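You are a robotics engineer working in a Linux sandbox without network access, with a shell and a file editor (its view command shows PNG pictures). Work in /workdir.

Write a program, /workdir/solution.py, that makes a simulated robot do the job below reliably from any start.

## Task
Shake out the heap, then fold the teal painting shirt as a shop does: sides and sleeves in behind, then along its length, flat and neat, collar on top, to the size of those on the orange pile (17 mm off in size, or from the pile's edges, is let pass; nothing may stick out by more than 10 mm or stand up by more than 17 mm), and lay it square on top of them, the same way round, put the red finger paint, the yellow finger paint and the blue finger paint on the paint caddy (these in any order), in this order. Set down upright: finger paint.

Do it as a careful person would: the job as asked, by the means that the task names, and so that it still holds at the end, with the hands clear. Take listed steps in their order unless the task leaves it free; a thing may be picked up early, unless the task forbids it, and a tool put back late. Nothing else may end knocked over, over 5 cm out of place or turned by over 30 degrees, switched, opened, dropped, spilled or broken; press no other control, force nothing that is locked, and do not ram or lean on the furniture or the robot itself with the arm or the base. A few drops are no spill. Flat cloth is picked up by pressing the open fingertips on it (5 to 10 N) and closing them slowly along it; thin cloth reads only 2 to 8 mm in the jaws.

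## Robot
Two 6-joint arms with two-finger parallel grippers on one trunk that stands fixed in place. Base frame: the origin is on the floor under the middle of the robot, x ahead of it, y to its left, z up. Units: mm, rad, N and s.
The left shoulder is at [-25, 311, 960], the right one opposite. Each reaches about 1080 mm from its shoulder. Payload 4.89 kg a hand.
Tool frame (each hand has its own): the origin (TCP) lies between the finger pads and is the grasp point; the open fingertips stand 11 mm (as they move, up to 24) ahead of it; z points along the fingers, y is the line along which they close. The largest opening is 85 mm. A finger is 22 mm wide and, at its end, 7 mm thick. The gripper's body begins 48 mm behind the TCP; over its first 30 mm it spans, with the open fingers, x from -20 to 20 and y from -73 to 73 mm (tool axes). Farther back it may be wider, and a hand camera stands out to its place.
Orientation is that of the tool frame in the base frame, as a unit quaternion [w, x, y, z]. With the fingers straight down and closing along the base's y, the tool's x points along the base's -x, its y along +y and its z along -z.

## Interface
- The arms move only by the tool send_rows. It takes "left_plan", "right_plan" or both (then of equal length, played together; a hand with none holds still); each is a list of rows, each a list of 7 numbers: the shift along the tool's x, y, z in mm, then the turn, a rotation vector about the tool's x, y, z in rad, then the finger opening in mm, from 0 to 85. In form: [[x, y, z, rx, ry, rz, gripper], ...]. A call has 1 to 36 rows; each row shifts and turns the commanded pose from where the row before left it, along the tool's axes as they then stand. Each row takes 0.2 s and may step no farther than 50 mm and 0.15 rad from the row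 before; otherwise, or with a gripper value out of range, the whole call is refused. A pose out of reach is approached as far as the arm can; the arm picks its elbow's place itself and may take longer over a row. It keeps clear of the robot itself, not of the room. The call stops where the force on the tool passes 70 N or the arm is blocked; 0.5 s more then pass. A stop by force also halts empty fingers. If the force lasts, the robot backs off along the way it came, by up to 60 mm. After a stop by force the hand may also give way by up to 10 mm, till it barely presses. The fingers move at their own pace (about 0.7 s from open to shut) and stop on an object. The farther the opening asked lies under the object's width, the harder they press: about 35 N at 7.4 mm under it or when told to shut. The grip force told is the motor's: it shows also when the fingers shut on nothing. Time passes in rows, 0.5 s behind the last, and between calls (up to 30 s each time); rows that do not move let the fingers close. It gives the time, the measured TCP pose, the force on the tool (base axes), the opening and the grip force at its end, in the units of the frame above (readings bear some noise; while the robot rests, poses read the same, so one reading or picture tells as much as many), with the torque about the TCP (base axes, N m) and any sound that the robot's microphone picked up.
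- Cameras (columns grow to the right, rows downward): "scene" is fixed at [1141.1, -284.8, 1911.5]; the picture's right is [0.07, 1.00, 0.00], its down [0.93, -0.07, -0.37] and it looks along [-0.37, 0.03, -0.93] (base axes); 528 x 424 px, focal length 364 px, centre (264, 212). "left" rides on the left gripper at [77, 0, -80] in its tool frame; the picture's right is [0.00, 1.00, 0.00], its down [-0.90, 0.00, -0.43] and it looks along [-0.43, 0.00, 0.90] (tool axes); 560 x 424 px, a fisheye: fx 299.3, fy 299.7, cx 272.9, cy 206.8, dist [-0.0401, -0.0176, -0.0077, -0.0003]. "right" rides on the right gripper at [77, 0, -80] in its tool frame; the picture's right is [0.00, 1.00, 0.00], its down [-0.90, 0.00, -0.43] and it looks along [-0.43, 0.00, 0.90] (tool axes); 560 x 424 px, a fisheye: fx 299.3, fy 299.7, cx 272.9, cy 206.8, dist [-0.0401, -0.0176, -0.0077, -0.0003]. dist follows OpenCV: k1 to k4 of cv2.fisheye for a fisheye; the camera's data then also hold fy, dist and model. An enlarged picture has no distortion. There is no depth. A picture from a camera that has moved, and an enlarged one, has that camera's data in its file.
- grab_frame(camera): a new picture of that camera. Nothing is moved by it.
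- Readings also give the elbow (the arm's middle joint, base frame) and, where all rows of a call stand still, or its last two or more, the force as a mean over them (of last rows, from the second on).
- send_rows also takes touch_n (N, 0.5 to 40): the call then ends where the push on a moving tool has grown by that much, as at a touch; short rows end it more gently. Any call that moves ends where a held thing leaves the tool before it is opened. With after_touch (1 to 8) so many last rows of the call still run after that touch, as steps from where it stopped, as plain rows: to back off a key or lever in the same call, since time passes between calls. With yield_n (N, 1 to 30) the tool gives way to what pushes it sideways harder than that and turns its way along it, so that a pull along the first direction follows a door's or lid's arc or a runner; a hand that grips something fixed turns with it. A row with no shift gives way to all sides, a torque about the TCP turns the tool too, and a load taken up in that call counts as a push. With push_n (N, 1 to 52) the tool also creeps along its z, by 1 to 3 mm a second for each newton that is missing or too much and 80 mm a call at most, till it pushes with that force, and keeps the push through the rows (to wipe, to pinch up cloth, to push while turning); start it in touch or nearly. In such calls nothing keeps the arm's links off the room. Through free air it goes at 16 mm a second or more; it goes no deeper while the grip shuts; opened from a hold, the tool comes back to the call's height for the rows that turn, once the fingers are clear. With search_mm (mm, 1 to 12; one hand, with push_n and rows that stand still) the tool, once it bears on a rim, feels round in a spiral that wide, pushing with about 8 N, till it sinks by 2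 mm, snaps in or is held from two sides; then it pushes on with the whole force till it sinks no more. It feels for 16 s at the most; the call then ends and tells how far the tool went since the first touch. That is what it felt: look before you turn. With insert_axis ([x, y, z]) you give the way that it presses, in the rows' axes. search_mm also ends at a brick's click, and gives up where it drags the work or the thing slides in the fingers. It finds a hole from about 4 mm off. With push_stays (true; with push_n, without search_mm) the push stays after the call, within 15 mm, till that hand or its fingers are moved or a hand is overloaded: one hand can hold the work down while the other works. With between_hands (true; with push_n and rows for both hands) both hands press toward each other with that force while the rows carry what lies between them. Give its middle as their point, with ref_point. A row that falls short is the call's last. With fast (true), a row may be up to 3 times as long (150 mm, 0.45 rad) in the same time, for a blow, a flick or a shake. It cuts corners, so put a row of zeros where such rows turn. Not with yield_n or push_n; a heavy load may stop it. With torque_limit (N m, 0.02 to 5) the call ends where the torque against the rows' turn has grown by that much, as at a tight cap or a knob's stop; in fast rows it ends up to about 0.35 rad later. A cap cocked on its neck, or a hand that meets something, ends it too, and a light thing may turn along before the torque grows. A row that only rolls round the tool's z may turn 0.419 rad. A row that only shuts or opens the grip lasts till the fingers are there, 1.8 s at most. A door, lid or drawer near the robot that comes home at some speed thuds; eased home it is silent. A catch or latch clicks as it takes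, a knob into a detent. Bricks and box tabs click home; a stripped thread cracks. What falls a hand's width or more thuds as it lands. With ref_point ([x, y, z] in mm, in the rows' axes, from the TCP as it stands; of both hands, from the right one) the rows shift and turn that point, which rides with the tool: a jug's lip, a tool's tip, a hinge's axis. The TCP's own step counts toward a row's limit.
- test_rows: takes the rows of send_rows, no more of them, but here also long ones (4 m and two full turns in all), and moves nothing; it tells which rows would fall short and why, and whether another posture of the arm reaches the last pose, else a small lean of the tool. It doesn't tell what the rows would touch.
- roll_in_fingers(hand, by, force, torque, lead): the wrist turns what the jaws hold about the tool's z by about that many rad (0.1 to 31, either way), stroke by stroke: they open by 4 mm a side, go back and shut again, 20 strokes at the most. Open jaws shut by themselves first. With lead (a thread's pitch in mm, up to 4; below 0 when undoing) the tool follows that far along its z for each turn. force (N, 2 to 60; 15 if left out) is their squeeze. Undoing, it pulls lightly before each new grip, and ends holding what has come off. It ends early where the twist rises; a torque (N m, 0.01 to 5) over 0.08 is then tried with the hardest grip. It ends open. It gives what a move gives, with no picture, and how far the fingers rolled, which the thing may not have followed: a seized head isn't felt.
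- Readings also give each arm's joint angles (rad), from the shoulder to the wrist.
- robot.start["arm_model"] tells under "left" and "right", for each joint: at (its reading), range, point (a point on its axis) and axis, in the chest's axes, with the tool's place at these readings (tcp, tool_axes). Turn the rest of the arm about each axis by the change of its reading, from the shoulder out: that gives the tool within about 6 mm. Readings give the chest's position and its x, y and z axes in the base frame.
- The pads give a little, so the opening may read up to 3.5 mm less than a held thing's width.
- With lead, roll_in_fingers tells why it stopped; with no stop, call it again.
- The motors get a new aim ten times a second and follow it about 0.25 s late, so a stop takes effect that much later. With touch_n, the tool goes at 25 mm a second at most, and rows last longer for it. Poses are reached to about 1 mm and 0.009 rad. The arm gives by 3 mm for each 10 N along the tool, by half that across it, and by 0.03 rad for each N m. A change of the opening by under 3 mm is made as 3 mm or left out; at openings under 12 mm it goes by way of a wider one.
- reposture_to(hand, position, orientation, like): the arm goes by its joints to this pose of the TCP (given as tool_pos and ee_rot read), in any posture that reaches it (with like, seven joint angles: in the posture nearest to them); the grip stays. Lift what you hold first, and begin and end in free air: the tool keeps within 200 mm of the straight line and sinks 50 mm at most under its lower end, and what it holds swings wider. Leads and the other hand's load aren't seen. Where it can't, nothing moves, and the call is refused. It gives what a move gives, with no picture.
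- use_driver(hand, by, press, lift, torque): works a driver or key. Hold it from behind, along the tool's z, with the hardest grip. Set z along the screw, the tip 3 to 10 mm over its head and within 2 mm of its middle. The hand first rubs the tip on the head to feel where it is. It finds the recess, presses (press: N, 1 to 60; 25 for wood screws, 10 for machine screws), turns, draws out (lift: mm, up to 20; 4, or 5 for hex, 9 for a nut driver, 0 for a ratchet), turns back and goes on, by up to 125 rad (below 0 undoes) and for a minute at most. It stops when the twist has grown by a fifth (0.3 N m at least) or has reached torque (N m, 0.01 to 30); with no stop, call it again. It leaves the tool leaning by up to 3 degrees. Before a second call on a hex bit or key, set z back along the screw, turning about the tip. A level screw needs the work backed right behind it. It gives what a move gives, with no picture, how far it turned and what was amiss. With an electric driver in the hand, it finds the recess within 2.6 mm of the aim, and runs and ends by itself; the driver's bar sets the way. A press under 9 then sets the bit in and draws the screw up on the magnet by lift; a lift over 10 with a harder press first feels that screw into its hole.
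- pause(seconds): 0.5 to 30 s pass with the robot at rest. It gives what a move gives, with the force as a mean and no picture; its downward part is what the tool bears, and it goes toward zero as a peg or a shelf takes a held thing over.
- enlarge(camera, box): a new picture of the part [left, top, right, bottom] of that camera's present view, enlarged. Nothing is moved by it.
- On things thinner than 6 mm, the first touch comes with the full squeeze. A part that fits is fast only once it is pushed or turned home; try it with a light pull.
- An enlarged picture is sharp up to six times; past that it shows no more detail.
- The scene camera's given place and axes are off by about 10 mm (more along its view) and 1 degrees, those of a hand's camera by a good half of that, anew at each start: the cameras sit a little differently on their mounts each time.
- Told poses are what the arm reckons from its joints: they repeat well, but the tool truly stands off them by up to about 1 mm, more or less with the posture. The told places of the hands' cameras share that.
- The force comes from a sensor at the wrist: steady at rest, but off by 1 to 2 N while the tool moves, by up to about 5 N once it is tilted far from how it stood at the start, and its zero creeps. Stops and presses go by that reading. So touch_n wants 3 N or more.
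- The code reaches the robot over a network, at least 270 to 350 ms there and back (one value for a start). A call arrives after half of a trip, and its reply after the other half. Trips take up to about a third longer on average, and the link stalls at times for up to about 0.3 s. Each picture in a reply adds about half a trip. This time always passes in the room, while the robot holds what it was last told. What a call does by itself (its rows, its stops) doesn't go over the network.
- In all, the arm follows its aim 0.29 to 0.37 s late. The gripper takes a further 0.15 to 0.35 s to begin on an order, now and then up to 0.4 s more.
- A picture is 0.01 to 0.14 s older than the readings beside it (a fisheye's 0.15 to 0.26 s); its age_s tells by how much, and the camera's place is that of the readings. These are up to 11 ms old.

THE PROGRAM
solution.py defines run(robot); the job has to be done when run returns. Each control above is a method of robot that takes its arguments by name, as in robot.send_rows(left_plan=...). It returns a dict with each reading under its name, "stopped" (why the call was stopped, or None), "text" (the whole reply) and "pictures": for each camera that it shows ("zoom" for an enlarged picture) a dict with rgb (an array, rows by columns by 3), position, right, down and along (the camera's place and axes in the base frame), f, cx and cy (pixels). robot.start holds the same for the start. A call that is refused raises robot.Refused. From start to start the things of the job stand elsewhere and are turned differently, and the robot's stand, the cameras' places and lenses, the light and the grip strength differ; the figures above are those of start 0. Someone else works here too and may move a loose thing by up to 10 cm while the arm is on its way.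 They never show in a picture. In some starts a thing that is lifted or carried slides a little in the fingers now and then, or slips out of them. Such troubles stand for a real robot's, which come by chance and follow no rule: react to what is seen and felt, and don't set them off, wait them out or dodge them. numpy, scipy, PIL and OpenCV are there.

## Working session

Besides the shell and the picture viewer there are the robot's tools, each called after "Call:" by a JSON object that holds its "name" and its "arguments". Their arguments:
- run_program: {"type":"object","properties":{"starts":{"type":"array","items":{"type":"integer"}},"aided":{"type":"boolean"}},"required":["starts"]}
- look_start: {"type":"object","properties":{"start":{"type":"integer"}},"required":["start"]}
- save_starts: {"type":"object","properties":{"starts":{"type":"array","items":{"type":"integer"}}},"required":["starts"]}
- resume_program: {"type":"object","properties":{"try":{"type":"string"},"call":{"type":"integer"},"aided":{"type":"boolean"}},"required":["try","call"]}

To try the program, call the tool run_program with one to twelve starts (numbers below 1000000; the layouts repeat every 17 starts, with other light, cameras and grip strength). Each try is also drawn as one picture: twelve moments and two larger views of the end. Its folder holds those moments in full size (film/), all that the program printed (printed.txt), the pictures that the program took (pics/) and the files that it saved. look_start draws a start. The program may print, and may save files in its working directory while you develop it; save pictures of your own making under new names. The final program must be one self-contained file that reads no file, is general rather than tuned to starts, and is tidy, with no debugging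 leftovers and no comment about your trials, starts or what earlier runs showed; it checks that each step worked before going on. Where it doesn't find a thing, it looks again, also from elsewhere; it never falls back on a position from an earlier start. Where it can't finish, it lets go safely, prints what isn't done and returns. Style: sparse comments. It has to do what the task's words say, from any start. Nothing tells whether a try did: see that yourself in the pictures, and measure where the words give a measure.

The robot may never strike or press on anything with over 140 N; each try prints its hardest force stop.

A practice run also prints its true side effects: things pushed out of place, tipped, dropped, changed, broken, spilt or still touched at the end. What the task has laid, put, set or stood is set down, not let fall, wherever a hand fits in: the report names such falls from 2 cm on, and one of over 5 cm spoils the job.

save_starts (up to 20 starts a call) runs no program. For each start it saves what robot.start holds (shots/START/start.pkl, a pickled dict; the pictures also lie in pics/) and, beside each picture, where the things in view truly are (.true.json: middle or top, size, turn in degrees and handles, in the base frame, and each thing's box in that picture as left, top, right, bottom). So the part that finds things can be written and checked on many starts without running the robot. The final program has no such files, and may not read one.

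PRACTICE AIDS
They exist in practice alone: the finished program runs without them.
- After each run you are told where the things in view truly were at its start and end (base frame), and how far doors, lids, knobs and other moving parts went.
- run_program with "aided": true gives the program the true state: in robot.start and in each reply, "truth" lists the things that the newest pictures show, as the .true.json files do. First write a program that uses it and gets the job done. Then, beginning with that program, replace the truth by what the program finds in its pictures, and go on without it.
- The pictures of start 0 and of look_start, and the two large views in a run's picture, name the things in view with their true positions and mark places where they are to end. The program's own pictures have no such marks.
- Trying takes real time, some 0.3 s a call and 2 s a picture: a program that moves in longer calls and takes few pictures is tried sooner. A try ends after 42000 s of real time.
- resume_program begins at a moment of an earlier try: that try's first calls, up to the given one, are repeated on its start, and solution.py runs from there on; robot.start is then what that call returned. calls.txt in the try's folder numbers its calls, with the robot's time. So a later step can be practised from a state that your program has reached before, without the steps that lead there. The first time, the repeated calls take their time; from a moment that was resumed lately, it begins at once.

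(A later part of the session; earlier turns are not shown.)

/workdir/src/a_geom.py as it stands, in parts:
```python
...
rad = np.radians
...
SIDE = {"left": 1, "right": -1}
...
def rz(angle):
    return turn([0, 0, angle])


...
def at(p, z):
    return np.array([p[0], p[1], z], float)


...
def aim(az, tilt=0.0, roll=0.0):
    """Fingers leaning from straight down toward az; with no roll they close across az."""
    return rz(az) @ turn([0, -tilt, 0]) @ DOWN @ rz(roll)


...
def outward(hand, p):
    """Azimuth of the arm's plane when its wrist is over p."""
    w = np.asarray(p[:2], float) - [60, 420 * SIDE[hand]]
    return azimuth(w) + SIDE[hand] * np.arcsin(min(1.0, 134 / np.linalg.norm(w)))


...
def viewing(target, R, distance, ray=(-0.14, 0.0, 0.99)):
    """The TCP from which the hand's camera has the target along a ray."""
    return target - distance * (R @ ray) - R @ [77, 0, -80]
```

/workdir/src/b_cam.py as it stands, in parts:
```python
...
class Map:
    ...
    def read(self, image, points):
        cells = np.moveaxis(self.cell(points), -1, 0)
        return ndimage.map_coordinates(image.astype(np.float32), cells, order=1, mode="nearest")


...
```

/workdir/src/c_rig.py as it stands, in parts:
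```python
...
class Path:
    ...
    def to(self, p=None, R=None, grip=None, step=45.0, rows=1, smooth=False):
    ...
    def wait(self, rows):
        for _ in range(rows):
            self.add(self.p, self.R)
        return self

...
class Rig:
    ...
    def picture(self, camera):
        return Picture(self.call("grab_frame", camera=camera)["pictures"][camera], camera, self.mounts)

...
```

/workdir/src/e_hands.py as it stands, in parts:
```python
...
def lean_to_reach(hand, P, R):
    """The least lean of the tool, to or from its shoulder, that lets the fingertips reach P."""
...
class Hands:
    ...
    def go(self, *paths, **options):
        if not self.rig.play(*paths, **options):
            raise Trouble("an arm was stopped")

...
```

```bash
cd /workdir && cat src/e_hands.py src/f_shirt.py
```

```text
# ---------------------------------------------------------------- handling cloth

BODY = np.array([[x, y, -48] for x in (-22, 22) for y in (-60, 60)] + [[0, 0, -20]]
                + [[x, y, -110] for x in (-42, 42) for y in (-42, 42)]
                + [[x, y, z] for x in (60, 98) for y in (-20, 20) for z in (-65, -105)])


def hold(middle, az, span, rows=0, pitch=0.0, splay=0.0, rise=0.0):
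    """Two hands side by side, facing az, reached after some rows; rise lifts the left one."""
    return np.array([*middle, az, span, pitch, splay, rise, rows], float)


def lean_to_reach(hand, P, R):
    """The least lean of the tool, to or from its shoulder, that lets the fingertips reach P."""
    axis = np.cross(heading(outward(hand, P)), UP)
    folded = joints(hand, P - 20 * R[:, 2], R)[0][3] > 2.45
    best = -np.inf, R
    for degrees in range(86):
        S = turn(axis * rad(-degrees if folded else degrees)) @ R
        q, left = joints(hand, P - 20 * S[:, 2], S)
        if q[3] < 2.45 if folded else left > 30 - 0.3 * degrees:
            return S
        best = max(best, (left, S), key=lambda item: item[0])
    return best[1]


class Hands:
    """Moves of one or both hands over a table with things on it."""

    def __init__(self, rig):
        self.rig, self.edge, self.blocks = rig, 0.0, {}

    def paths(self):
        return [self.rig.path(hand) for hand in HANDS]

    def go(self, *paths, **options):
        if not self.rig.play(*paths, **options):
            raise Trouble("an arm was stopped")

    def floor(self, points):
        """The height of what lies under the points."""
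        z = np.where(points[:, 0] > self.edge - 10, TABLE, 0.0)
        for centre, az, half, top in self.blocks.values():
            gap = (np.abs((points - at(centre, 0)) @ rz(az))[:, :2] - half).max(1)
            z = np.where(gap < 40, np.maximum(z, top - (top - TABLE) * np.clip((gap - 10) / 30, 0, 1)), z)
        return z

    def headroom(self, p, R):
        points = p + BODY @ R.T
        return (points[:, 2] - self.floor(points)).min() - 4

    def pose(self, key, hand):
        az, span, pitch, splay, rise = key[3:8]
        P = key[:3] + heading(az + np.pi / 2) * SIDE[hand] * span / 2 + UP * rise * (hand == "left")
        P[2] = max(P[2], self.floor(P[None])[0] + 2)
        R = rz(az) @ turn([0, -pitch, 0]) @ turn([-splay * SIDE[hand], 0, 0]) @ aim(-SIDE[hand] * np.pi / 2)
        R = lean_to_reach(hand, P, R)
        p = P - 20 * R[:, 2]
        return p + UP * max(0.0, -self.headroom(p, R)), R

    def held(self, az):
        """The present hold, facing about az."""
        A, B = (p + 20 * R[:, 2] for p, R in (self.rig.told[hand] for hand in HANDS))
        return hold(at((A + B) / 2, B[2]), az + wrap(azimuth(B - A) + np.pi / 2 - az),
                    np.linalg.norm((A - B)[:2]), rise=A[2] - B[2])

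    def carry(self, keys, calm=1, settle=8):
        """Paths through holds. Averaging over one swing of the cloth (calm rows) leaves it hanging still."""
        rows = [a + (b - a) * u for a, b in zip(keys, keys[1:]) for u in np.arange(1, b[-1] + 1) / b[-1]]
        rows = np.array([keys[0]] * (calm - 1) + rows + [keys[-1]] * (calm - 1))
        paths = self.paths()
        for path in paths:
            odd = turn_of(path.R @ self.pose(keys[0], path.hand)[1].T)
            for i in range(len(rows) - calm + 1):
                p, R = self.pose(rows[i:i + calm].mean(0), path.hand)
                S = turn(odd * max(0.0, 1 - (i + 1) / settle)) @ R
                path.add(p + 20 * (R[:, 2] - S[:, 2]), S)
        return paths

    def stances(self, hand, P, z, az):
        """Tool orientations for a pinch with the jaws across az, the plainest first."""
        found = []
        for off in range(-50, 51, 10):
            for tilt in range(-50, 66, 5):
                R = aim(az + rad(off), rad(tilt))
                p = touching(P, R, z)
                if min(spare(hand, p, R), spare(hand, p + 45 * UP, R)) > 4 and self.headroom(p, R) > 0:
                    found.append((abs(off) + 0.5 * abs(tilt), R))
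        if not found:
            raise Trouble("the shirt is out of reach")
        return sorted(found, key=lambda item: item[0])

    def pair_stance(self, points, z, facing):
        """Orientations for a pinch with both hands that keep the arms apart."""
        left, right = (self.stances(hand, P, z, facing - SIDE[hand] * np.pi / 2) for hand, P in zip(HANDS, points))
        pairs = sorted(((a + b, A, B) for a, A in left[:70] for b, B in right[:8]), key=lambda item: item[0])
        for _, A, B in pairs:
            a, b = touching(points[0], A, z), touching(points[1], B, z)
            if min(elbow_room((a + [0, y, 40], A), (b, B)) for y in (0, 60, 120)) > 8:
                return A, B
        raise Trouble("the hands are in each other's way")

    def hover(self, spots, z, opening):
        paths = []
        for hand, (P, R) in spots.items():
            path = self.rig.path(hand)
            over = touching(P, R, z + 40)
            if hand == "left" and "right" in spots and P[1] < spots["right"][0][1] + 100:
                aside = over + [0, 170, 0]
                path.to(aside + UP * max(0.0, 15 - self.headroom(aside, R)), R, opening)
            else:
                path.to(over + 45 * UP, R, opening)
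            paths.append(path.to(over, R, opening))
        self.go(*paths)

    def pinch(self, spots, z, push=6.5):
        """Presses the hovering fingertips on the cloth and shuts them; gives the openings."""
        rig = self.rig
        free = {hand: rig.force(hand)[2] for hand in spots}
        self.go(*(rig.path(hand).to(touching(P, R, z + 12), rows=2).to(touching(P, R, z), rows=3).wait(2)
                  for hand, (P, R) in spots.items()))
        missing = {hand: np.clip(push - rig.force(hand)[2] + free[hand], -10, 7) for hand in spots}
        if max(abs(n) for n in missing.values()) > 1.5:
            self.go(*(rig.path(hand).by(-UP * n / 2.3).wait(1) for hand, n in missing.items()))
        self.go(*(rig.path(hand).to(grip=0) for hand in spots))
        return [rig.opening(hand) for hand in spots]

    def check_hold(self, hands=HANDS):
        if min(self.rig.opening(hand) for hand in hands) < 0.8:
            raise Trouble("the shirt slipped from the fingers")


# ---------------------------------------------------------------- the shirt

LENGTH, WIDTH = 435.0, 325.0
FOLDED = np.array([229.0, 189.0])
HOOK = np.array([520.0, 60.0, 1335.0])


class Shirt:
    """Shakes the shirt out, folds it and lays it on the pile."""

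    reversal, slack, bite, fold_opening, fold_inset = 172, 0, 14, 40, 12

    def __init__(self, rig):
        self.rig, self.hands = rig, Hands(rig)
        self.go, self.carry = self.hands.go, self.hands.carry
        self.overview = rig.picture("scene")

    def look(self, centre, half, z=TABLE + 4):
        grid = Map(centre, half, z)
        return self.rig.close_up(self.overview, grid.points[::grid.shape[0] - 1, ::grid.shape[1] - 1].reshape(-1, 3)), grid

    def look_at_shirt(self):
        picture, grid = self.look([self.edge + 190, self.right - 190], [260, 330])
        mask = shirt_mask(picture, grid)
        if mask is None:
            raise Trouble("the shirt is not where it was laid")
        return mask, grid

    def survey(self):
        rig = self.rig
        orange = find_orange(self.overview)
        if orange is None:
            raise Trouble("the orange pile was not found")
        pile, right = orange.mean(0), orange[:, 1].min()
        edge = find_edge(self.overview, [right - 380, right - 40])
        targets = {"left": np.array([pile[0] - 110, pile[1] + 130, TABLE]), "right": np.array([edge + 200, right - 230, TABLE])}
        pictures = [self.look(targets["right"], 330)[0], self.look(targets["left"] + [60, 30, 0], 260)[0]]
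        for off, tilt, roll, distance in ((0, 25, 80, 330), (0, 10, 0, 430), (35, 20, -60, 330)):
            paths = []
            for hand, target in targets.items():
                R = aim(outward(hand, target) - SIDE[hand] * rad(off), rad(tilt), -SIDE[hand] * rad(roll))
                paths.append(rig.path(hand).to(viewing(target, R, distance + 40 * (hand == "left")), R, 85).wait(2))
            self.go(*paths)
            pictures += [rig.picture(hand) for hand in HANDS]
        calibrate(pictures, rig.mounts, Map([880, right - 60], [340, 620], TABLE, 2.0))
        self.edge = self.hands.edge = find_edge(pictures[0], [right - 380, right - 40])
        self.find_pile(pile)

    def find_pile(self, near):
        picture, grid = self.look(near, 240, PILE_TOP - 12)
        found = find_print(picture, near, PILE_TOP)
        parts = blobs(opened(is_orange(picture.sample(grid.points)), 4), 8000)
        if not found or not parts:
            raise Trouble("the orange pile was not found")
        self.pile, self.facing = found
        self.rim = outline(hull(parts[0]), grid)
        self.right = self.rim[:, 1].min()
        self.hands.blocks["pile"] = (self.pile, self.facing, FOLDED / 2 + 12, PILE_TOP + 8)

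    def clear_view(self, paths=None):
        left, right = paths or self.hands.paths()
        left.to([self.edge - 100, self.right + 130, 960], aim(rad(-60)))
        right.to([self.edge - 70, self.right - 480, 960], aim(rad(100)))
        self.go(left, right)

    def release(self, paths, opening, retreat):
        for path in paths:
            path.jaws(opening, 1).wait(2).by(retreat, rows=2).by([0, 0, 60])
        self.clear_view(paths)

    def pinch_both(self, points, facing, opening, z=TABLE - 1.5):
        spots = dict(zip(HANDS, zip(points, self.hands.pair_stance(points, z, facing))))
        self.hands.hover(spots, z, opening)
        return self.hands.pinch(spots, z)

    def hang_by_cuff(self):
        rig = self.rig
        self.overview = rig.picture("scene")
        grid = Map([820, 150], [280, 600], TABLE + 20, 2.0)
        heap = at(grid.place(middle(shirt_mask(self.overview, grid))), TABLE)
        R = aim(rad(20), rad(10))
        self.go(rig.path("left").to(viewing(heap + [20, -50, 0], R, 300), R, 85).wait(2), self.scan_path(100))
        picture, grid = self.look(heap, 220, TABLE + 2)
        mask = footprint([picture, rig.picture("left")], grid)
        rim = outline(mask, grid)
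        corner = rim[np.argmax(rim @ heading(rad(-55)))]
        inward = unit(grid.place(middle(mask)) - corner)
        P, az = corner + 19 * inward, azimuth(inward) - np.pi / 2
        spots = {"left": (P, self.hands.stances("left", P, TABLE, az)[0][1])}
        self.hands.hover(spots, TABLE, 32)
        self.hands.pinch(spots, TABLE - 0.5, 5.5)
        self.hands.check_hold(["left"])
        path = rig.path("left").to(at(P, 1000) - [20, 0, 0], aim(az)).to([600, 200, 1260], step=40)
        self.go(calmed(path.to(HOOK, aim(az + rad(45)), step=30), 6).wait(4))

    def scan_path(self, degrees):
        R = aim(rad(degrees), rad(65))
        return self.rig.path("right").to(viewing(HOOK - 470 * UP, R, 290, (-0.43, 0, 0.9)), R, 85).wait(2)

    def find_free_cuff(self):
        """The lowest end is a corner of the hem; the free cuff hangs a little higher, beside it."""
        pictures = []
        for degrees in (100, 60, 140):
            self.go(self.scan_path(degrees))
            pictures.append(self.rig.picture("right"))
        points = hanging_hull(pictures, self.rig.told["left"][0], -380, -600)
        low = points[:, 2].min()
        hem = points[points[:, 2] < low + 8].mean(0)
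        ends = points[points[:, 2] < low + 55]
        outer = ends[np.argmax(np.linalg.norm((ends - hem)[:, :2], axis=1))]
        lobe = ends[np.linalg.norm((ends - outer)[:, :2], axis=1) < 35]
        return at(lobe.mean(0), lobe[:, 2].min() + 22), hem

    def take_free_cuff(self):
        rig = self.rig
        for _ in range(3):
            cuff, hem = self.find_free_cuff()
            off = wrap(azimuth(hem - cuff) - rad(95))
            if abs(off) < rad(65):
                break
            p, R = rig.told["left"]
            az = azimuth(-R[:, 0])
            goal = outward("left", p) + np.clip(wrap(az - off - outward("left", p)), -2.9, 2.9)
            path = rig.path("left")
            for step in np.linspace(az, goal, 5)[1:]:
                path.to(R=aim(step))
            self.go(calmed(path, 6).wait(4))
        R = aim(rad(95) + np.clip(off, -rad(45), rad(45)), rad(65))
        p = cuff - 8 * R[:, 2]
        self.go(rig.path("right").to(p - 120 * R[:, 2], R, 70).to(p, step=30))
        self.go(rig.path("right").to(grip=0))
        self.hands.check_hold()

    def shake_and_spread(self):
        """Holding both cuffs, draws the shirt over the table's edge: it lies face down, hem near."""
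        y = max(self.right - 185, -375)

        def over(x, height, rows, **options):
            return hold([self.edge + x, y, TABLE + height], 0, 410, rows, **options)

        paths = self.hands.paths()
        for path in paths:
            path.to(*self.hands.pose(over(-70, 380, 0), path.hand), rows=20)
        self.go(*(calmed(path, 3) for path in paths))
        self.hands.check_hold()
        shake = [over(-70, height, 1) for height in (380, 440, 440, 330, 330, 440, 440, 330, 330, 380, 380)]
        self.go(*self.carry(shake), fast=True)
        self.hands.check_hold()
        keys = [shake[-1], over(-70, 380, 2), over(-60, 130, 7), over(290, 170, 11), over(325, 50, 4)]
        self.release(self.carry(keys), 40, [0, 0, 30])

    def turn_over(self):
        """By the corners of the hem: the shirt then lies face up, collar near, with a pleat across it."""
        mask, grid = self.look_at_shirt()
        rim = outline(mask, grid)
        a, b = (rim[np.argmax(rim @ [-1, 0.8 * side, 0])] for side in (1, -1))
        v = unit(a - b)
        u = np.cross(v, UP)
        self.pinch_both([a - 15 * v + 17 * u, b + 15 * v + 17 * u], azimuth(u), 30)
        self.hands.check_hold()
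        start = self.hands.held(0)
        span, y = start[4] + 6, max(self.right - 180, -330 + 0.7 * (self.edge - 590))

        def over(x, height, rows):
            return hold([self.edge + x, y, TABLE + height], 0, span, rows)

        keys = [start, hold(start[:3] + [20, 0, 60], start[3], span, 2), over(90, 290, 6), over(40, 470, 5), over(18, 445, 2)]
        self.go(*self.carry(keys, 5))
        self.hands.check_hold()
        keys = [keys[-1], over(42, 418, 2), over(88, 385, 3), over(160, 310, 4), over(235, 235, 3), over(145, 160, 5),
                over(295, 25, 7), over(320, 6, 2)]
        self.release(self.carry(keys), 24, [0, 0, 20])

    def fold_sides(self):
        """Lifts the shirt by one fold line, so that this side drops behind, and lays it down over the other side."""
        mask, grid = self.look_at_shirt()
        far = outline(mask, grid)[:, 0].max()
        slope, offset = side_line(mask, grid, far - 150, far - 40, False)
        u = unit([1, np.clip(slope, -0.15, 0.15), 0])
        inside = np.array([far - 95, slope * (far - 95) + offset, TABLE]) + (WIDTH / 2 - 92) * np.cross(UP, u)
        shoulder, hem = crossing(mask, grid, inside, u)
        self.pinch_both([shoulder + self.bite * u, hem - 22 * u], azimuth(u) + np.pi / 2, 30)
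        self.hands.check_hold()
        span, near = LENGTH - 24 - self.bite - 22 - 8 - self.slack, self.edge + 12
        ahead = self.rim[self.rim[:, 0] < near + 200]
        top = min(self.right + 60, (ahead[:, 1] + 24 * (ahead[:, 0] > near + 165)).min(initial=np.inf) - 14)
        y = top - 24 - self.bite - 8 - span / 2

        def over(x, height, rows, **options):
            return hold([near + x, y, TABLE + height], 0, span, rows, **options)

        start = self.hands.held(np.pi / 2)
        keys = [start, hold(start[:3] + [0, 15, 50], start[3] - 0.1, start[4], 2),
                hold([near + 110, y + 60, TABLE + 200], 0.6, 320, 7), over(30, 370, 7)]
        self.go(*(path.wait(3) for path in self.carry(keys, 5)))
        self.hands.check_hold()
        keys = [keys[-1], over(40, 335, 2), over(205, self.reversal, 9), over(205, self.reversal - 4, 1),
                over(100, 110, 5, pitch=0.3), over(35, 45, 4, pitch=0.7), over(10, 14, 3, pitch=0.95)]
        self.release(self.carry(keys), 14, [-20, 0, 20])

    def fold_onto_pile(self):
        """Lifts the strip by its middle, so that it hangs doubled, and lays it on the pile, collar first."""
        mask, grid = self.look_at_shirt()
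        rim = outline(mask, grid)
        y = rim[:, 1].max() - 224
        a, b = crossing(mask, grid, np.array([self.edge + 100, y, TABLE]), heading(0))
        a[0] = max(a[0] + self.fold_inset - 3, self.edge + 6)
        self.pinch_both([a, b - [self.fold_inset, 0, 0]], np.pi / 2, self.fold_opening, TABLE + 1)
        self.hands.check_hold()
        start, u = self.hands.held(np.pi / 2), heading(self.facing)
        span, start[6] = start[4] + 2, 0.3

        def over(x, height, rows, pitch):
            return hold(self.pile + x * u + (8 + height) * UP, self.facing, span, rows, pitch, 0.15)

        ahead = next(x for x in range(118, 0, -4)
                     if min(spare(hand, *self.hands.pose(over(x, 228, 0, 0.3), hand)) for hand in HANDS) > 2)
        keys = [start, hold(start[:3] + [0, 10, 50], start[3] - 0.05, span, 2, splay=0.3),
                hold(start[:3] + [20, 60, 200], 0.9, span, 6, splay=0.25),
                hold(start[:3] + [40, 160, 300], 0.3, span, 6, splay=0.15), over(ahead - 15, 250, 9, 0.3), over(ahead, 228, 2, 0.3)]
        self.go(*(path.wait(2) for path in self.carry(keys, 4)))
        self.hands.check_hold()
        keys = [keys[-1], over(ahead - 8, 205, 1, 0.3), over(-10, 110, 6, 0.6), over(-75, 40, 4, 0.9), over(-98, 14, 3, 1.0)]
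        self.release(self.carry(keys), 18, -30 * u + 15 * UP)
```

```bash
cd /workdir && cat dev/dbg.py dev/e11.py dev/dry.py dev/hook.py dev/mk.sh dev/mont.py
```

```text
import time, pickle
def log(*a):
    with open('log.txt', 'a') as f: print(*a, file=f)
def I(v): return [int(round(x)) for x in v]
def shirt_of(reply):
    for t in reply.get('truth', []):
        if 'teal' in t['name']: return t
PICS = []; TAG = ['']
_call = Rig.call
def _logged(s, name, **k):
    t = time.time(); o = _call(s, name, **k); l = s.reading; s.n = getattr(s, 'n', 0) + 1
    T = shirt_of(o); extra = ''
    if T:
        if T['own_corners'] != getattr(s, 'truth', {}).get('own_corners'): extra = ' T' + ''.join(str(I(c)) for c in T['own_corners'] + [T['neck']]).replace(' ', '') + f" {T['lies_open']} {T['top_z']:.0f}"
        s.truth = T
    for cam, d in (o.get('pictures') or {}).items():
        PICS.append(dict(tag=TAG[0], n=s.n, cam='scene' if cam == 'zoom' else cam, zoom=cam == 'zoom', data=d, truth=o.get('truth'), mounts=s.mounts, told=dict(s.told), edge=getattr(s, 'edge', None)))
    if name not in ('grab_frame', 'enlarge') or extra:
        log(f"{s.n} {name[:4]} r{time.time()-t:.0f} t={o.get('time')} {(o.get('stopped') or '')[:70]}" + ''.join(
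        f"|{h[0]}{I(l[h+'_tool_pos'])}F{I(l[h+'_force'])}o{l[h+'_opening']}".replace(' ', '') for h in HANDS if h + '_plan' in k or k.get('hand') == h) + extra)
    return o
Rig.call = _logged
_play = Rig.play
def _checked(rig, *paths, **k):
    n = max(len(p.rows) for p in paths); P = {h: [rig.told[h]] * n for h in HANDS}
    for p in paths:
        P[p.hand] = [r[:2] for r in p.wait(n - len(p.rows)).rows]
        m, i = min((spare(p.hand, r[0], r[1]), i) for i, r in enumerate(p.rows)); q, left = joints(p.hand, *p.rows[i][:2])
        if m < 1: log('   SPARE', TAG[0], p.hand, i, '/', len(p.rows), round(m), I(p.rows[i][0]), q.round(2), round(left))
    g, i = min((elbow_room(a, b), i) for i, (a, b) in enumerate(zip(P['left'], P['right'])))
    if g < 0: log('   SPARE gap', TAG[0], round(g), i, '/', n, I(P['left'][i][0]), I(P['right'][i][0]))
    ok = _play(rig, *paths, **k)
    if not ok: log('   SHORT', TAG[0], [I(p.p) for p in paths])
    return ok
Rig.play = _checked
def traced(cls, *names):
    for name in names:
        def f(self, *a, _f=getattr(cls, name), _n=name, **k):
            old = TAG[0]; TAG[0] = _n; log('==', _n)
            try: r = _f(self, *a, **k)
            finally: TAG[0] = old
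            if r is not None: log('  ->', _n, *([np.round(x, 1).tolist() if isinstance(x, (np.ndarray, float)) else x for x in r] if isinstance(r, (tuple, list)) else [r]))
            return r
        setattr(cls, name, f)
_hover = Hands.hover
def _hov(self, spots, z, opening):
    log('  spots', *[(h, I(P), 'az', round(np.degrees(azimuth(R[:, 1])) - 90), 'tilt', round(np.degrees(np.arccos(-R[2, 2] * .99999)))) for h, (P, R) in spots.items()]); return _hover(self, spots, z, opening)
Hands.hover = _hov
def dump(): pickle.dump(PICS, open('pics.pkl', 'wb'))
STEPS = 'survey hang_by_cuff take_free_cuff shake_and_spread turn_over fold_sides fold_onto_pile'.split()
traced(Shirt, *STEPS, 'find_free_cuff')
_hold = Hands.check_hold
def _ch(self, hands=HANDS):
    if TAG[0] in STEPS[3:] and self.rig.told['left'][0][2] > 950: self.rig.picture('scene')
    _hold(self, hands)
Hands.check_hold = _ch
def run(robot):
    rig = Rig(robot); s = Shirt(rig)
    try:
        s.survey(); log('edge', s.edge, 'right', round(s.right), 'pile', I(s.pile), round(np.degrees(s.facing), 1))
        v = int(abs(rig.overview_seed) if hasattr(rig, 'overview_seed') else robot.start['left_tool_pos'][0] * 10)
        s.reversal = (165, 178)[v % 2]; s.slack = (-6, 0, 6)[v // 2 % 3]; s.fold_opening = (32, 44)[v // 6 % 2]; s.fold_inset = (10, 16)[v // 12 % 2]
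        log('variant', s.reversal, s.slack, s.fold_opening, s.fold_inset)
        for name in STEPS[1:]: getattr(s, name)()
        TAG[0] = 'end'; s.look(s.pile, 200)
        R = aim(rad(-10), rad(40)); h = 'left' if s.pile[1] > 0 else 'right'; R = aim(outward(h, s.pile), rad(45)); s.go(rig.path(h).to(viewing(s.pile, R, 300, (-.43, 0, .9)), R, 85).wait(2)); rig.picture(h)
    except Trouble as e: log('TROUBLE', e); TAG[0] = 'trouble'; rig.picture('scene')
    finally: dump()
"""Dry run of solution.py against a fake robot that follows the rows, with made-up shirt masks."""
import sys, pickle, json, os, numpy as np
from scipy.spatial.transform import Rotation as Ro
src = open('/workdir/solution.py').read()
class Fake:
    class Refused(Exception): pass
    def __init__(f, s):
        f.start = pickle.load(open(f'/workdir/shots/{s}/start.pkl', 'rb')); f.st = dict(f.start); f.t = 0; f.st.pop('pictures')
        f.things = json.load(open(f'/workdir/shots/{s}/pics/000_scene.true.json'))['things']; f.st['stopped'] = None
    def send_rows(f, fast=False, touch_n=None, **k):
        for h in ('left', 'right'):
            if h + '_plan' not in k: continue
            w, x, y, z = f.st[h + '_ee_rot']; R = Ro.from_quat([x, y, z, w]); p = np.array(f.st[h + '_tool_pos']); rows = k[h + '_plan']; assert len(rows) <= 36
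            for i, r in enumerate(rows):
                if np.linalg.norm(r[:3]) > 50 * (3 if fast else 1) or np.linalg.norm(r[3:6]) > .15 * (3 if fast else 1): print('TOO LONG', h, i, np.round(r, 2), 't', f.t)
                p = p + R.apply(r[:3]); R = R * Ro.from_rotvec(r[3:6])
            x, y, z, w = R.as_quat(); f.st[h + '_ee_rot'] = [w, x, y, z]; f.st[h + '_tool_pos'] = list(p); f.st[h + '_opening'] = max(3.4, rows[-1][6]); f.st[h + '_force'] = [0, 0, 6 * (p[2] < 770)]
        f.t += .2 * len(rows) + 1.2; f.st['time'] = round(f.t, 1); return dict(f.st)
    def grab_frame(f, camera): return dict(f.st, pictures={camera: f.start['pictures'][camera]})
    def enlarge(f, camera, box): return dict(f.st, pictures={'zoom': f.start['pictures'][camera]})
    def pause(f, seconds): return dict(f.st)
os.makedirs('/tmp/dry', exist_ok=True); os.chdir('/tmp/dry')
for s in (range(17) if sys.argv[1] == 'all' else map(int, sys.argv[1].split(','))):
    open('log.txt', 'w').close(); g = {}; exec(src, g); F = Fake(s); g['F'] = F; g['LAYOUT'] = s; exec(open('/workdir/dev/hook.py').read(), g); g['run'](F)
    print('#', s, 't', round(F.t), ''.join('\n' + l[:170].rstrip() for l in open('log.txt') if len(sys.argv) > 2 or any(w in l for w in ('SPARE', 'SHORT', 'TROUBLE'))))
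calibrate = lambda *a: None
dump = lambda: None
_fe = find_edge
find_edge = lambda p, y: 591 if _fe(p, y) < 615 else 641
_fp = footprint
footprint = lambda pics, grid: _fp(pics[:1], grid)
Shirt.find_free_cuff = lambda s: (HOOK + [0, -35, -480], HOOK + [0, 30, -520])
_look = Shirt.look_at_shirt
def _fake(s):
    grid = Map([s.edge + 190, s.right - 190], [260, 330], 744); x, y = grid.points[..., 0] - s.edge, grid.points[..., 1]
    if TAG[0] == 'turn_over': yc = max(s.right - 185, -375); m = (x > 35) & (x < 330) & (abs(y - yc) < 165)
    elif TAG[0] == 'fold_sides': yc = max(s.right - 180, -330 + 0.7 * (s.edge - 590)); m = (x > 35) & (x < 330) & (abs(y - yc) < 162)
    else: top = s.lefty + 46; m = (x > 12) & (x < 198) & (y < top) & (y > top - 435)
    return m, grid
Shirt.look_at_shirt = _fake
_rel = Shirt.release
def _r(s, paths, *a): s.lefty = paths[0].p[1] + 20 * paths[0].R[1, 2]; _rel(s, paths, *a)
Shirt.release = _r
#!/bin/bash
cd /workdir; cat src/[a-y]_*.py dev/dbg.py "$@" > solution.py; python3 -c "compile(open('solution.py').read(),'s','exec')"
import sys, glob
from PIL import Image, ImageDraw
out=sys.argv[1]; cols=int(sys.argv[2]); sc=float(sys.argv[3]); fs=sys.argv[4:]
ims=[Image.open(f).convert('RGB') for f in fs]
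w=int(max(i.width for i in ims)*sc); h=int(max(i.height for i in ims)*sc)
M=Image.new('RGB',(w*cols,h*((len(ims)+cols-1)//cols)))
for k,(i,f) in enumerate(zip(ims,fs)):
    i=i.resize((int(i.width*sc),int(i.height*sc)),Image.LANCZOS); d=ImageDraw.Draw(i); t='/'.join(f.split('/')[-3::2])[:-4] if f.count('/')>=2 else f; d.rectangle([0,0,6*len(t)+4,11],fill=0); d.text((2,0),t,fill=(255,255,0))
    M.paste(i,((k%cols)*w,(k//cols)*h))
M.save(out)
```

```bash
cd /workdir && python3 - <<'E'
import re
p='src/e_hands.py'; s=open(p).read()
s=s.replace("""        R = lean_to_reach(hand, P, R)
        p = P - 20 * R[:, 2]
""","""        twist = az - SIDE[hand] * np.pi / 2 - outward(hand, P)
        R = lean_to_reach(hand, P, R @ rz(twist - np.clip(twist, -2.8, 2.8)))
        p = P - 20 * R[:, 2]
""")
s=s.replace("""        for off in range(-50, 51, 10):
            for tilt in range(-50, 66, 5):
                R = aim(az + rad(off), rad(tilt))
""","""        for off in range(-50, 51, 5):
            if abs(az + rad(off) - outward(hand, P)) > 2.95:
                continue
            for tilt in range(-50, 66, 5):
                R = aim(az + rad(off), rad(tilt))
""")
s=s.replace("for a, A in left[:70] for b, B in right[:8]","for a, A in left[:150] for b, B in right[:10]")
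open(p,'w').write(s)
p='src/f_shirt.py'; s=open(p).read()
s=s.replace("""        path = rig.path("left").to(at(P, 1000) - [20, 0, 0], aim(az)).to([600, 200, 1260], step=40)
""","""        above = at(P, 1000) - [20, 0, 0]
        path = rig.path("left").to(above, lean_to_reach("left", above, aim(az))).to([600, 200, 1260], aim(az), step=40)
""")
open(p,'w').write(s)
p='dev/e11.py'; s=open(p).read()
s=s.replace("""        R = aim(rad(-10), rad(40)); h = 'left' if s.pile[1] > 0 else 'right'; R = aim(outward(h, s.pile), rad(45)); s.go(rig.path(h).to(viewing(s.pile, R, 300, (-.43, 0, .9)), R, 85).wait(2)); rig.picture(h)
""","""        h = 'left'; R = aim(outward(h, s.pile), rad(35), -rad(80)); s.go(rig.path(h).to(viewing(s.pile, R, 270), R, 85).wait(2)); rig.picture(h)
""")
open(p,'w').write(s)
E
dev/mk.sh dev/e11.py && time python3 dev/dry.py all
```

```text
# 0 t 128 
# 1 t 128 
# 2 t 128 
# 3 t 129 
   SPARE gap fold_sides -5 4 / 23 [676, -332, 833] [945, -400, 835]
# 4 t 128 
# 5 t 127 
# 6 t 128 
# 7 t 128 
# 8 t 129 
# 9 t 129 
# 10 t 129 
# 11 t 128 
# 12 t 128 
# 13 t 128 
# 14 t 128 
# 15 t 128 
# 16 t 128 
real	0m28.468s
user	0m27.193s
sys	0m0.799s
```

Call:
{"name": "run_program", "arguments": {"starts": [34,35,36,37,38,39,40,41,42,43,45,47], "aided": true}}

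```text
start 34: the program ran to its end; ended at 109 s after 46 calls; force stops 0; side effects: none; picture: runs/015_start34/film.png
truly, at the start (base frame, mm): teal painting shirt middle [737.0, 237.0, 772.0], its own corners (two of the hem, then the upper outer ends) [[652.0, 223.0, 742.0], [729.0, 241.0, 741.0], [783.0, 137.0, 741.0], [681.0, 311.0, 741.0]], the middle of its top edge [826.0, 207.0, 742.0], 21% lying open; finger paint middle [767.0, -667.0, 772.0], turned -73.0 degrees; paint caddy middle [957.0, -681.0, 761.0], turned 20.0 degrees; finger paint middle [787.0, -749.0, 772.0], turned -73.0 degrees; finger paint middle [666.0, -760.0, 769.0], turned -111.0 degrees
truly, at the end (base frame, mm): teal painting shirt middle [800.0, -310.0, 748.0], its own corners (two of the hem, then the upper outer ends) [[892.0, -476.0, 752.0], [912.0, -158.0, 752.0], [730.0, -121.0, 763.0], [745.0, -525.0, 747.0]], the middle of its top edge [649.0, -300.0, 742.0], 61% lying open; finger paint middle [767.0, -667.0, 772.0], turned -73.0 degrees; paint caddy middle [957.0, -681.0, 761.0], turned 20.0 degrees; finger paint middle [787.0, -749.0, 772.0], turned -73.0 degrees; finger paint middle [666.0, -760.0, 769.0], turned -111.0 degrees; paint board middle [817.0, -695.0, 743.0], turned -73.0 degrees; folded painting shirt middle [889.0, -37.0, 771.0], turned -90.0 degrees
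truly, parts that move: parcel carton front bottom flap turns from 90 (shut) to 0 (open) degrees: 0 at the start, 0 to 0 on the way, 0 at the end

start 35: the program ran to its end; ended at 211 s after 77 calls; force stops 0; side effects: none; picture: runs/015_start35/film.png
truly, at the start (base frame, mm): teal painting shirt middle [866.0, 495.0, 772.0], its own corners (two of the hem, then the upper outer ends) [[781.0, 479.0, 742.0], [858.0, 499.0, 741.0], [914.0, 396.0, 741.0], [809.0, 568.0, 741.0]], the middle of its top edge [956.0, 467.0, 742.0], 20% lying open; finger paint middle [833.0, -443.0, 772.0], turned -97.0 degrees; paint caddy middle [1002.0, -512.0, 761.0], turned -17.0 degrees; finger paint middle [825.0, -535.0, 772.0], turned -80.0 degrees; finger paint middle [757.0, -474.0, 772.0], turned -97.0 degrees
truly, at the end (base frame, mm): teal painting shirt middle [937.0, 198.0, 793.0], its own corners (two of the hem, then the upper outer ends) [[981.0, 301.0, 747.0], [980.0, 106.0, 763.0], [1008.0, 135.0, 798.0], [1006.0, 236.0, 789.0]], the middle of its top edge [1028.0, 205.0, 783.0], 34% lying open; finger paint middle [833.0, -443.0, 772.0], turned -97.0 degrees; paint caddy middle [1002.0, -512.0, 761.0], turned -17.0 degrees; finger paint middle [825.0, -535.0, 772.0], turned -80.0 degrees; finger paint middle [757.0, -474.0, 772.0], turned -97.0 degrees; folded painting shirt middle [926.0, 199.0, 771.0], turned -89.0 degrees; folded painting shirt middle [936.0, 191.0, 750.0], turned -92.0 degrees; paint board middle [868.0, -489.0, 743.0], turned -97.0 degrees
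truly, parts that move: parcel carton left bottom flap turns from 90 (shut) to 0 (open) degrees: 0 at the start, 0 to 0 on the way, 0 at the end; parcel carton front bottom flap turns from 90 (shut) to 0 (open) degrees: 0 at the start, 0 to 0 on the way, 0 at the end; parcel carton back bottom flap turns from 90 (shut) to 0 (open) degrees: 0 at the start, 0 to 0 on the way, 0 at the end; parcel carton right bottom flap turns from 90 (shut) to 0 (open) degrees: -0 at the start, -0 to -0 on the way, -0 at the end

start 36: the program ran to its end; ended at 111 s after 47 calls; force stops 0; side effects: shirt pile is still touched; paint shirt is still touched; picture: runs/015_start36/film.png
truly, at the start (base frame, mm): teal painting shirt middle [747.0, 443.0, 772.0], its own corners (two of the hem, then the upper outer ends) [[660.0, 436.0, 742.0], [739.0, 448.0, 741.0], [785.0, 340.0, 741.0], [697.0, 522.0, 741.0]], the middle of its top edge [833.0, 407.0, 742.0], 21% lying open; finger paint middle [770.0, -502.0, 772.0], turned -99.0 degrees; paint caddy middle [947.0, -587.0, 761.0], turned -26.0 degrees; finger paint middle [768.0, -584.0, 772.0], turned 72.0 degrees; finger paint middle [692.0, -531.0, 772.0], turned -99.0 degrees; paint board middle [803.0, -550.0, 743.0], turned -99.0 degrees
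truly, at the end (base frame, mm): teal painting shirt middle [902.0, -144.0, 755.0], its own corners (two of the hem, then the upper outer ends) [[889.0, -342.0, 741.0], [780.0, -84.0, 749.0], [902.0, 62.0, 769.0], [873.0, -330.0, 741.0]], the middle of its top edge [881.0, -77.0, 746.0], 33% lying open; finger paint middle [770.0, -502.0, 772.0], turned -99.0 degrees; paint caddy middle [947.0, -587.0, 761.0], turned -26.0 degrees; finger paint middle [768.0, -584.0, 772.0], turned 72.0 degrees; finger paint middle [692.0, -531.0, 772.0], turned -99.0 degrees; folded painting shirt middle [922.0, 171.0, 750.0], turned -87.0 degrees; folded painting shirt middle [909.0, 176.0, 771.0], turned -85.0 degrees; paint board middle [803.0, -550.0, 743.0], turned -99.0 degrees
truly, parts that move: parcel carton front bottom flap turns from 90 (shut) to 0 (open) degrees: 0 at the start, 0 to 0 on the way, 0 at the end; parcel carton right bottom flap turns from 90 (shut) to 0 (open) degrees: -0 at the start, -0 to -0 on the way, -0 at the end

start 37: the program ran to its end; ended at 172 s after 65 calls; force stops 0; side effects: none; picture: runs/015_start37/film.png
truly, at the start (base frame, mm): teal painting shirt middle [861.0, 192.0, 772.0], its own corners (two of the hem, then the upper outer ends) [[777.0, 173.0, 742.0], [853.0, 195.0, 741.0], [914.0, 95.0, 741.0], [801.0, 263.0, 741.0]], the middle of its top edge [952.0, 168.0, 742.0], 20% lying open; finger paint middle [779.0, -731.0, 772.0], turned -67.0 degrees; paint caddy middle [933.0, -715.0, 761.0], turned 94.0 degrees; finger paint middle [807.0, -811.0, 772.0], turned -67.0 degrees; finger paint middle [726.0, -816.0, 772.0], turned 31.0 degrees
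truly, at the end (base frame, mm): teal painting shirt middle [904.0, -83.0, 791.0], its own corners (two of the hem, then the upper outer ends) [[983.0, -9.0, 747.0], [948.0, -230.0, 742.0], [948.0, -95.0, 795.0], [994.0, -37.0, 795.0]], the middle of its top edge [1004.0, -86.0, 784.0], 34% lying open; finger paint middle [779.0, -731.0, 772.0], turned -67.0 degrees; paint caddy middle [933.0, -715.0, 761.0], turned 94.0 degrees; finger paint middle [807.0, -811.0, 772.0], turned -67.0 degrees; finger paint middle [726.0, -816.0, 772.0], turned 31.0 degrees; folded painting shirt middle [901.0, -95.0, 771.0], turned -97.0 degrees; folded painting shirt middle [910.0, -111.0, 750.0], turned -100.0 degrees; paint board middle [833.0, -754.0, 743.0], turned -67.0 degrees

start 38: the program ran to its end; ended at 214 s after 79 calls; force stops 0; side effects: none; picture: runs/015_start38/film.png
truly, at the start (base frame, mm): teal painting shirt middle [735.0, 435.0, 772.0], its own corners (two of the hem, then the upper outer ends) [[650.0, 420.0, 742.0], [727.0, 438.0, 741.0], [783.0, 335.0, 741.0], [678.0, 509.0, 741.0]], the middle of its top edge [824.0, 406.0, 742.0], 21% lying open; finger paint middle [741.0, -501.0, 772.0], turned -84.0 degrees; paint caddy middle [944.0, -533.0, 760.0], turned 70.0 degrees; finger paint middle [744.0, -585.0, 772.0], turned -84.0 degrees; finger paint middle [673.0, -548.0, 772.0], turned -84.0 degrees; paint board middle [785.0, -539.0, 743.0], turned -84.0 degrees; folded painting shirt middle [924.0, 181.0, 771.0], turned -81.0 degrees; folded painting shirt middle [938.0, 180.0, 750.0], turned -84.0 degrees
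truly, at the end (base frame, mm): teal painting shirt middle [914.0, 174.0, 799.0], its own corners (two of the hem, then the upper outer ends) [[956.0, 260.0, 784.0], [1009.0, 141.0, 786.0], [940.0, 198.0, 803.0], [984.0, 193.0, 792.0]], the middle of its top edge [1017.0, 149.0, 783.0], 28% lying open; finger paint middle [741.0, -501.0, 772.0], turned -84.0 degrees; paint caddy middle [944.0, -533.0, 760.0], turned 70.0 degrees; finger paint middle [744.0, -585.0, 772.0], turned -84.0 degrees; finger paint middle [673.0, -548.0, 772.0], turned -84.0 degrees; folded painting shirt middle [924.0, 181.0, 771.0], turned -81.0 degrees; folded painting shirt middle [938.0, 180.0, 750.0], turned -84.0 degrees; paint board middle [785.0, -539.0, 743.0], turned -84.0 degrees
truly, parts that move: parcel carton front bottom flap turns from 90 (shut) to 0 (open) degrees: 0 at the start, 0 to 0 on the way, 0 at the end; parcel carton right bottom flap turns from 90 (shut) to 0 (open) degrees: -0 at the start, -0 to -0 on the way, -0 at the end

start 39: the program ran to its end; ended at 120 s after 52 calls; force stops 0; side effects: none; picture: runs/015_start39/film.png
truly, at the start (base frame, mm): teal painting shirt middle [789.0, 138.0, 772.0], its own corners (two of the hem, then the upper outer ends) [[702.0, 131.0, 742.0], [781.0, 143.0, 741.0], [828.0, 35.0, 741.0], [738.0, 217.0, 741.0]], the middle of its top edge [876.0, 103.0, 742.0], 21% lying open; finger paint middle [776.0, -796.0, 772.0], turned -80.0 degrees; paint caddy middle [929.0, -868.0, 761.0], turned -69.0 degrees; finger paint middle [773.0, -866.0, 772.0], turned -163.0 degrees; finger paint middle [595.0, -793.0, 759.0], turned 88.0 degrees; folded painting shirt middle [837.0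, -130.0, 771.0], turned -61.0 degrees; folded painting shirt middle [849.0, -136.0, 750.0], turned -64.0 degrees
truly, at the end (base frame, mm): teal painting shirt middle [921.0, -411.0, 760.0], its own corners (two of the hem, then the upper outer ends) [[929.0, -628.0, 749.0], [856.0, -413.0, 743.0], [915.0, -187.0, 804.0], [919.0, -592.0, 741.0]], the middle of its top edge [904.0, -357.0, 743.0], 28% lying open; finger paint middle [776.0, -796.0, 772.0], turned -80.0 degrees; paint caddy middle [929.0, -868.0, 761.0], turned -69.0 degrees; finger paint middle [773.0, -866.0, 772.0], turned -163.0 degrees; finger paint middle [595.0, -793.0, 759.0], turned 88.0 degrees; paint board middle [796.0, -838.0, 743.0], turned -97.0 degrees; folded painting shirt middle [837.0, -130.0, 771.0], turned -61.0 degrees; folded painting shirt middle [849.0, -136.0, 750.0], turned -64.0 degrees

start 40: the program ran to its end; ended at 213 s after 79 calls; force stops 0; side effects: none; picture: runs/015_start40/film.png
truly, at the start (base frame, mm): teal painting shirt middle [748.0, 143.0, 772.0], its own corners (two of the hem, then the upper outer ends) [[663.0, 130.0, 742.0], [740.0, 147.0, 741.0], [793.0, 42.0, 741.0], [694.0, 218.0, 741.0]], the middle of its top edge [837.0, 112.0, 742.0], 20% lying open; finger paint middle [736.0, -816.0, 772.0], turned -80.0 degrees; paint caddy middle [917.0, -851.0, 761.0], turned 50.0 degrees; finger paint middle [746.0, -899.0, 772.0], turned -80.0 degrees; finger paint middle [643.0, -857.0, 772.0], turned -31.0 degrees
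truly, at the end (base frame, mm): teal painting shirt middle [879.0, -119.0, 799.0], its own corners (two of the hem, then the upper outer ends) [[947.0, -87.0, 797.0], [997.0, -149.0, 783.0], [887.0, -116.0, 806.0], [946.0, 2.0, 757.0]], the middle of its top edge [905.0, -211.0, 781.0], 30% lying open; finger paint middle [736.0, -816.0, 772.0], turned -80.0 degrees; paint caddy middle [917.0, -851.0, 761.0], turned 50.0 degrees; finger paint middle [746.0, -899.0, 772.0], turned -80.0 degrees; finger paint middle [643.0, -857.0, 772.0], turned -31.0 degrees; folded painting shirt middle [897.0, -111.0, 771.0], turned -79.0 degrees; folded painting shirt middle [911.0, -110.0, 750.0], turned -81.0 degrees; paint board middle [783.0, -850.0, 743.0], turned -80.0 degrees

start 41: the program ran to its end; ended at 222 s after 80 calls; force stops 0; side effects: none; picture: runs/015_start41/film.png
truly, at the start (base frame, mm): teal painting shirt middle [791.0, 491.0, 772.0], its own corners (two of the hem, then the upper outer ends) [[707.0, 469.0, 742.0], [783.0, 494.0, 741.0], [847.0, 396.0, 741.0], [728.0, 560.0, 741.0]], the middle of its top edge [883.0, 470.0, 742.0], 20% lying open; finger paint middle [820.0, -420.0, 772.0], turned 118.0 degrees; paint caddy middle [992.0, -460.0, 761.0], turned -66.0 degrees; finger paint middle [828.0, -525.0, 772.0], turned 102.0 degrees; finger paint middle [718.0, -490.0, 772.0], turned 100.0 degrees
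truly, at the end (base frame, mm): teal painting shirt middle [893.0, 191.0, 800.0], its own corners (two of the hem, then the upper outer ends) [[951.0, 225.0, 800.0], [1024.0, 162.0, 770.0], [925.0, 163.0, 809.0], [960.0, 307.0, 789.0]], the middle of its top edge [941.0, 122.0, 783.0], 31% lying open; finger paint middle [820.0, -420.0, 772.0], turned 118.0 degrees; paint caddy middle [992.0, -460.0, 761.0], turned -66.0 degrees; finger paint middle [828.0, -525.0, 772.0], turned 102.0 degrees; finger paint middle [718.0, -490.0, 772.0], turned 100.0 degrees; folded painting shirt middle [901.0, 204.0, 771.0], turned -76.0 degrees; folded painting shirt middle [915.0, 205.0, 750.0], turned -79.0 degrees; paint board middle [861.0, -464.0, 743.0], turned -75.0 degrees
truly, parts that move: parcel carton left bottom flap turns from 90 (shut) to 0 (open) degrees: 0 at the start, 0 to 0 on the way, 0 at the end; parcel carton front bottom flap turns from 90 (shut) to 0 (open) degrees: 0 at the start, 0 to 0 on the way, 0 at the end; parcel carton back bottom flap turns from 90 (shut) to 0 (open) degrees: 0 at the start, 0 to 0 on the way, 0 at the end; parcel carton right bottom flap turns from 90 (shut) to 0 (open) degrees: -0 at the start, -0 to -0 on the way, -0 at the end

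start 42: the program ran to its end; ended at 131 s after 54 calls; force stops 0; side effects: none; picture: runs/015_start42/film.png
truly, at the start (base frame, mm): teal painting shirt middle [802.0, 238.0, 772.0], its own corners (two of the hem, then the upper outer ends) [[716.0, 232.0, 742.0], [794.0, 243.0, 741.0], [839.0, 135.0, 741.0], [753.0, 318.0, 741.0]], the middle of its top edge [888.0, 201.0, 742.0], 21% lying open; finger paint middle [736.0, -733.0, 772.0], turned -7.0 degrees; paint caddy middle [873.0, -754.0, 761.0], turned -126.0 degrees; finger paint middle [725.0, -792.0, 772.0], turned -92.0 degrees; finger paint middle [649.0, -728.0, 772.0], turned 156.0 degrees
truly, at the end (base frame, mm): teal painting shirt middle [910.0, -348.0, 757.0], its own corners (two of the hem, then the upper outer ends) [[928.0, -566.0, 742.0], [909.0, -391.0, 756.0], [887.0, -97.0, 787.0], [919.0, -524.0, 747.0]], the middle of its top edge [959.0, -305.0, 742.0], 35% lying open; finger paint middle [736.0, -733.0, 772.0], turned -7.0 degrees; paint caddy middle [873.0, -754.0, 761.0], turned -126.0 degrees; finger paint middle [725.0, -792.0, 772.0], turned -92.0 degrees; finger paint middle [649.0, -728.0, 772.0], turned 156.0 degrees; paint board middle [771.0, -752.0, 743.0], turned -92.0 degrees; folded painting shirt middle [872.0, -14.0, 771.0], turned -101.0 degrees; folded painting shirt middle [880.0, -27.0, 750.0], turned -104.0 degrees
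truly, parts that move: parcel carton left bottom flap turns from 90 (shut) to 0 (open) degrees: 0 at the start, 0 to 0 on the way, 0 at the end; parcel carton front bottom flap turns from 90 (shut) to 0 (open) degrees: 0 at the start, 0 to 0 on the way, 0 at the end

start 43: the program ran to its end; ended at 205 s after 77 calls; force stops 0; side effects: none; picture: runs/015_start43/film.png
truly, at the start (base frame, mm): teal painting shirt middle [815.0, 247.0, 772.0], its own corners (two of the hem, then the upper outer ends) [[731.0, 228.0, 742.0], [807.0, 250.0, 741.0], [868.0, 149.0, 741.0], [755.0, 318.0, 741.0]], the middle of its top edge [906.0, 222.0, 742.0], 20% lying open; finger paint middle [768.0, -658.0, 772.0], turned -9.0 degrees; paint caddy middle [871.0, -707.0, 761.0], turned -87.0 degrees; finger paint middle [748.0, -755.0, 772.0], turned -87.0 degrees; finger paint middle [679.0, -714.0, 772.0], turned -87.0 degrees; folded painting shirt middle [915.0, -22.0, 771.0], turned -111.0 degrees
truly, at the end (base frame, mm): teal painting shirt middle [925.0, -18.0, 793.0], its own corners (two of the hem, then the upper outer ends) [[1013.0, 36.0, 757.0], [995.0, -118.0, 792.0], [965.0, -16.0, 795.0], [1034.0, 23.0, 791.0]], the middle of its top edge [1013.0, -77.0, 793.0], 32% lying open; finger paint middle [768.0, -658.0, 772.0], turned -9.0 degrees; paint caddy middle [871.0, -707.0, 761.0], turned -87.0 degrees; finger paint middle [748.0, -755.0, 772.0], turned -87.0 degrees; finger paint middle [679.0, -714.0, 772.0], turned -87.0 degrees; folded painting shirt middle [916.0, -20.0, 771.0], turned -110.0 degrees; folded painting shirt middle [921.0, -30.0, 750.0], turned -113.0 degrees; paint board middle [791.0, -711.0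, 743.0], turned -87.0 degrees
truly, parts that move: parcel carton front bottom flap turns from 90 (shut) to 0 (open) degrees: 0 at the start, 0 to 0 on the way, 0 at the end

start 45: the program ran to its end; ended at 19 s after 14 calls; force stops 0; side effects: none; picture: runs/015_start45/film.png
truly, at the start (base frame, mm): teal painting shirt middle [817.0, 239.0, 772.0], its own corners (two of the hem, then the upper outer ends) [[734.0, 215.0, 742.0], [808.0, 242.0, 741.0], [875.0, 145.0, 741.0], [752.0, 306.0, 741.0]], the middle of its top edge [909.0, 220.0, 742.0], 20% lying open; finger paint middle [752.0, -688.0, 772.0], turned -82.0 degrees; paint caddy middle [954.0, -719.0, 761.0], turned -12.0 degrees; finger paint middle [780.0, -766.0, 772.0], turned 47.0 degrees; finger paint middle [606.0, -757.0, 760.0], turned -91.0 degrees
truly, at the end (base frame, mm): teal painting shirt middle [817.0, 239.0, 772.0], its own corners (two of the hem, then the upper outer ends) [[734.0, 215.0, 742.0], [808.0, 242.0, 741.0], [875.0, 145.0, 741.0], [752.0, 306.0, 741.0]], the middle of its top edge [909.0, 220.0, 742.0], 20% lying open; finger paint middle [752.0, -688.0, 772.0], turned -82.0 degrees; paint caddy middle [954.0, -719.0, 761.0], turned -12.0 degrees; finger paint middle [780.0, -766.0, 772.0], turned 47.0 degrees; finger paint middle [606.0, -757.0, 760.0], turned -91.0 degrees; folded painting shirt middle [837.0, -50.0, 771.0], turned -105.0 degrees; folded painting shirt middle [844.0, -62.0, 750.0], turned -107.0 degrees; paint board middle [798.0, -724.0, 743.0], turned -82.0 degrees

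start 47: the program ran to its end; ended at 178 s after 64 calls; force stops 0; side effects: none; picture: runs/015_start47/film.png
truly, at the start (base frame, mm): teal painting shirt middle [854.0, 490.0, 772.0], its own corners (two of the hem, then the upper outer ends) [[768.0, 479.0, 742.0], [846.0, 494.0, 741.0], [897.0, 388.0, 741.0], [801.0, 566.0, 741.0]], the middle of its top edge [942.0, 457.0, 742.0], 20% lying open; finger paint middle [808.0, -417.0, 772.0], turned -67.0 degrees; paint caddy middle [1007.0, -501.0, 759.0], turned 119.0 degrees; finger paint middle [836.0, -497.0, 772.0], turned -67.0 degrees; finger paint middle [758.0, -482.0, 772.0], turned -67.0 degrees
truly, at the end (base frame, mm): teal painting shirt middle [880.0, 240.0, 794.0], its own corners (two of the hem, then the upper outer ends) [[944.0, 344.0, 742.0], [984.0, 175.0, 790.0], [919.0, 274.0, 793.0], [955.0, 302.0, 786.0]], the middle of its top edge [982.0, 198.0, 790.0], 30% lying open; finger paint middle [808.0, -417.0, 772.0], turned -67.0 degrees; paint caddy middle [1007.0, -501.0, 759.0], turned 119.0 degrees; finger paint middle [836.0, -497.0, 772.0], turned -67.0 degrees; finger paint middle [758.0, -482.0, 772.0], turned -67.0 degrees; folded painting shirt middle [883.0, 233.0, 771.0], turned -84.0 degrees; folded painting shirt middle [897.0, 230.0, 750.0], turned -87.0 degrees; paint board middle [861.0, -441.0, 743.0], turned -67.0 degrees
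truly, parts that move: parcel carton left bottom flap turns from 90 (shut) to 0 (open) degrees: 0 at the start, 0 to 0 on the way, 0 at the end; parcel carton front bottom flap turns from 90 (shut) to 0 (open) degrees: 0 at the start, 0 to 0 on the way, 0 at the end; parcel carton back bottom flap turns from 90 (shut) to 0 (open) degrees: 0 at the start, 0 to 0 on the way, 0 at the end; parcel carton right bottom flap turns from 90 (shut) to 0 (open) degrees: -0 at the start, -0 to -0 on the way, -0 at the end
```

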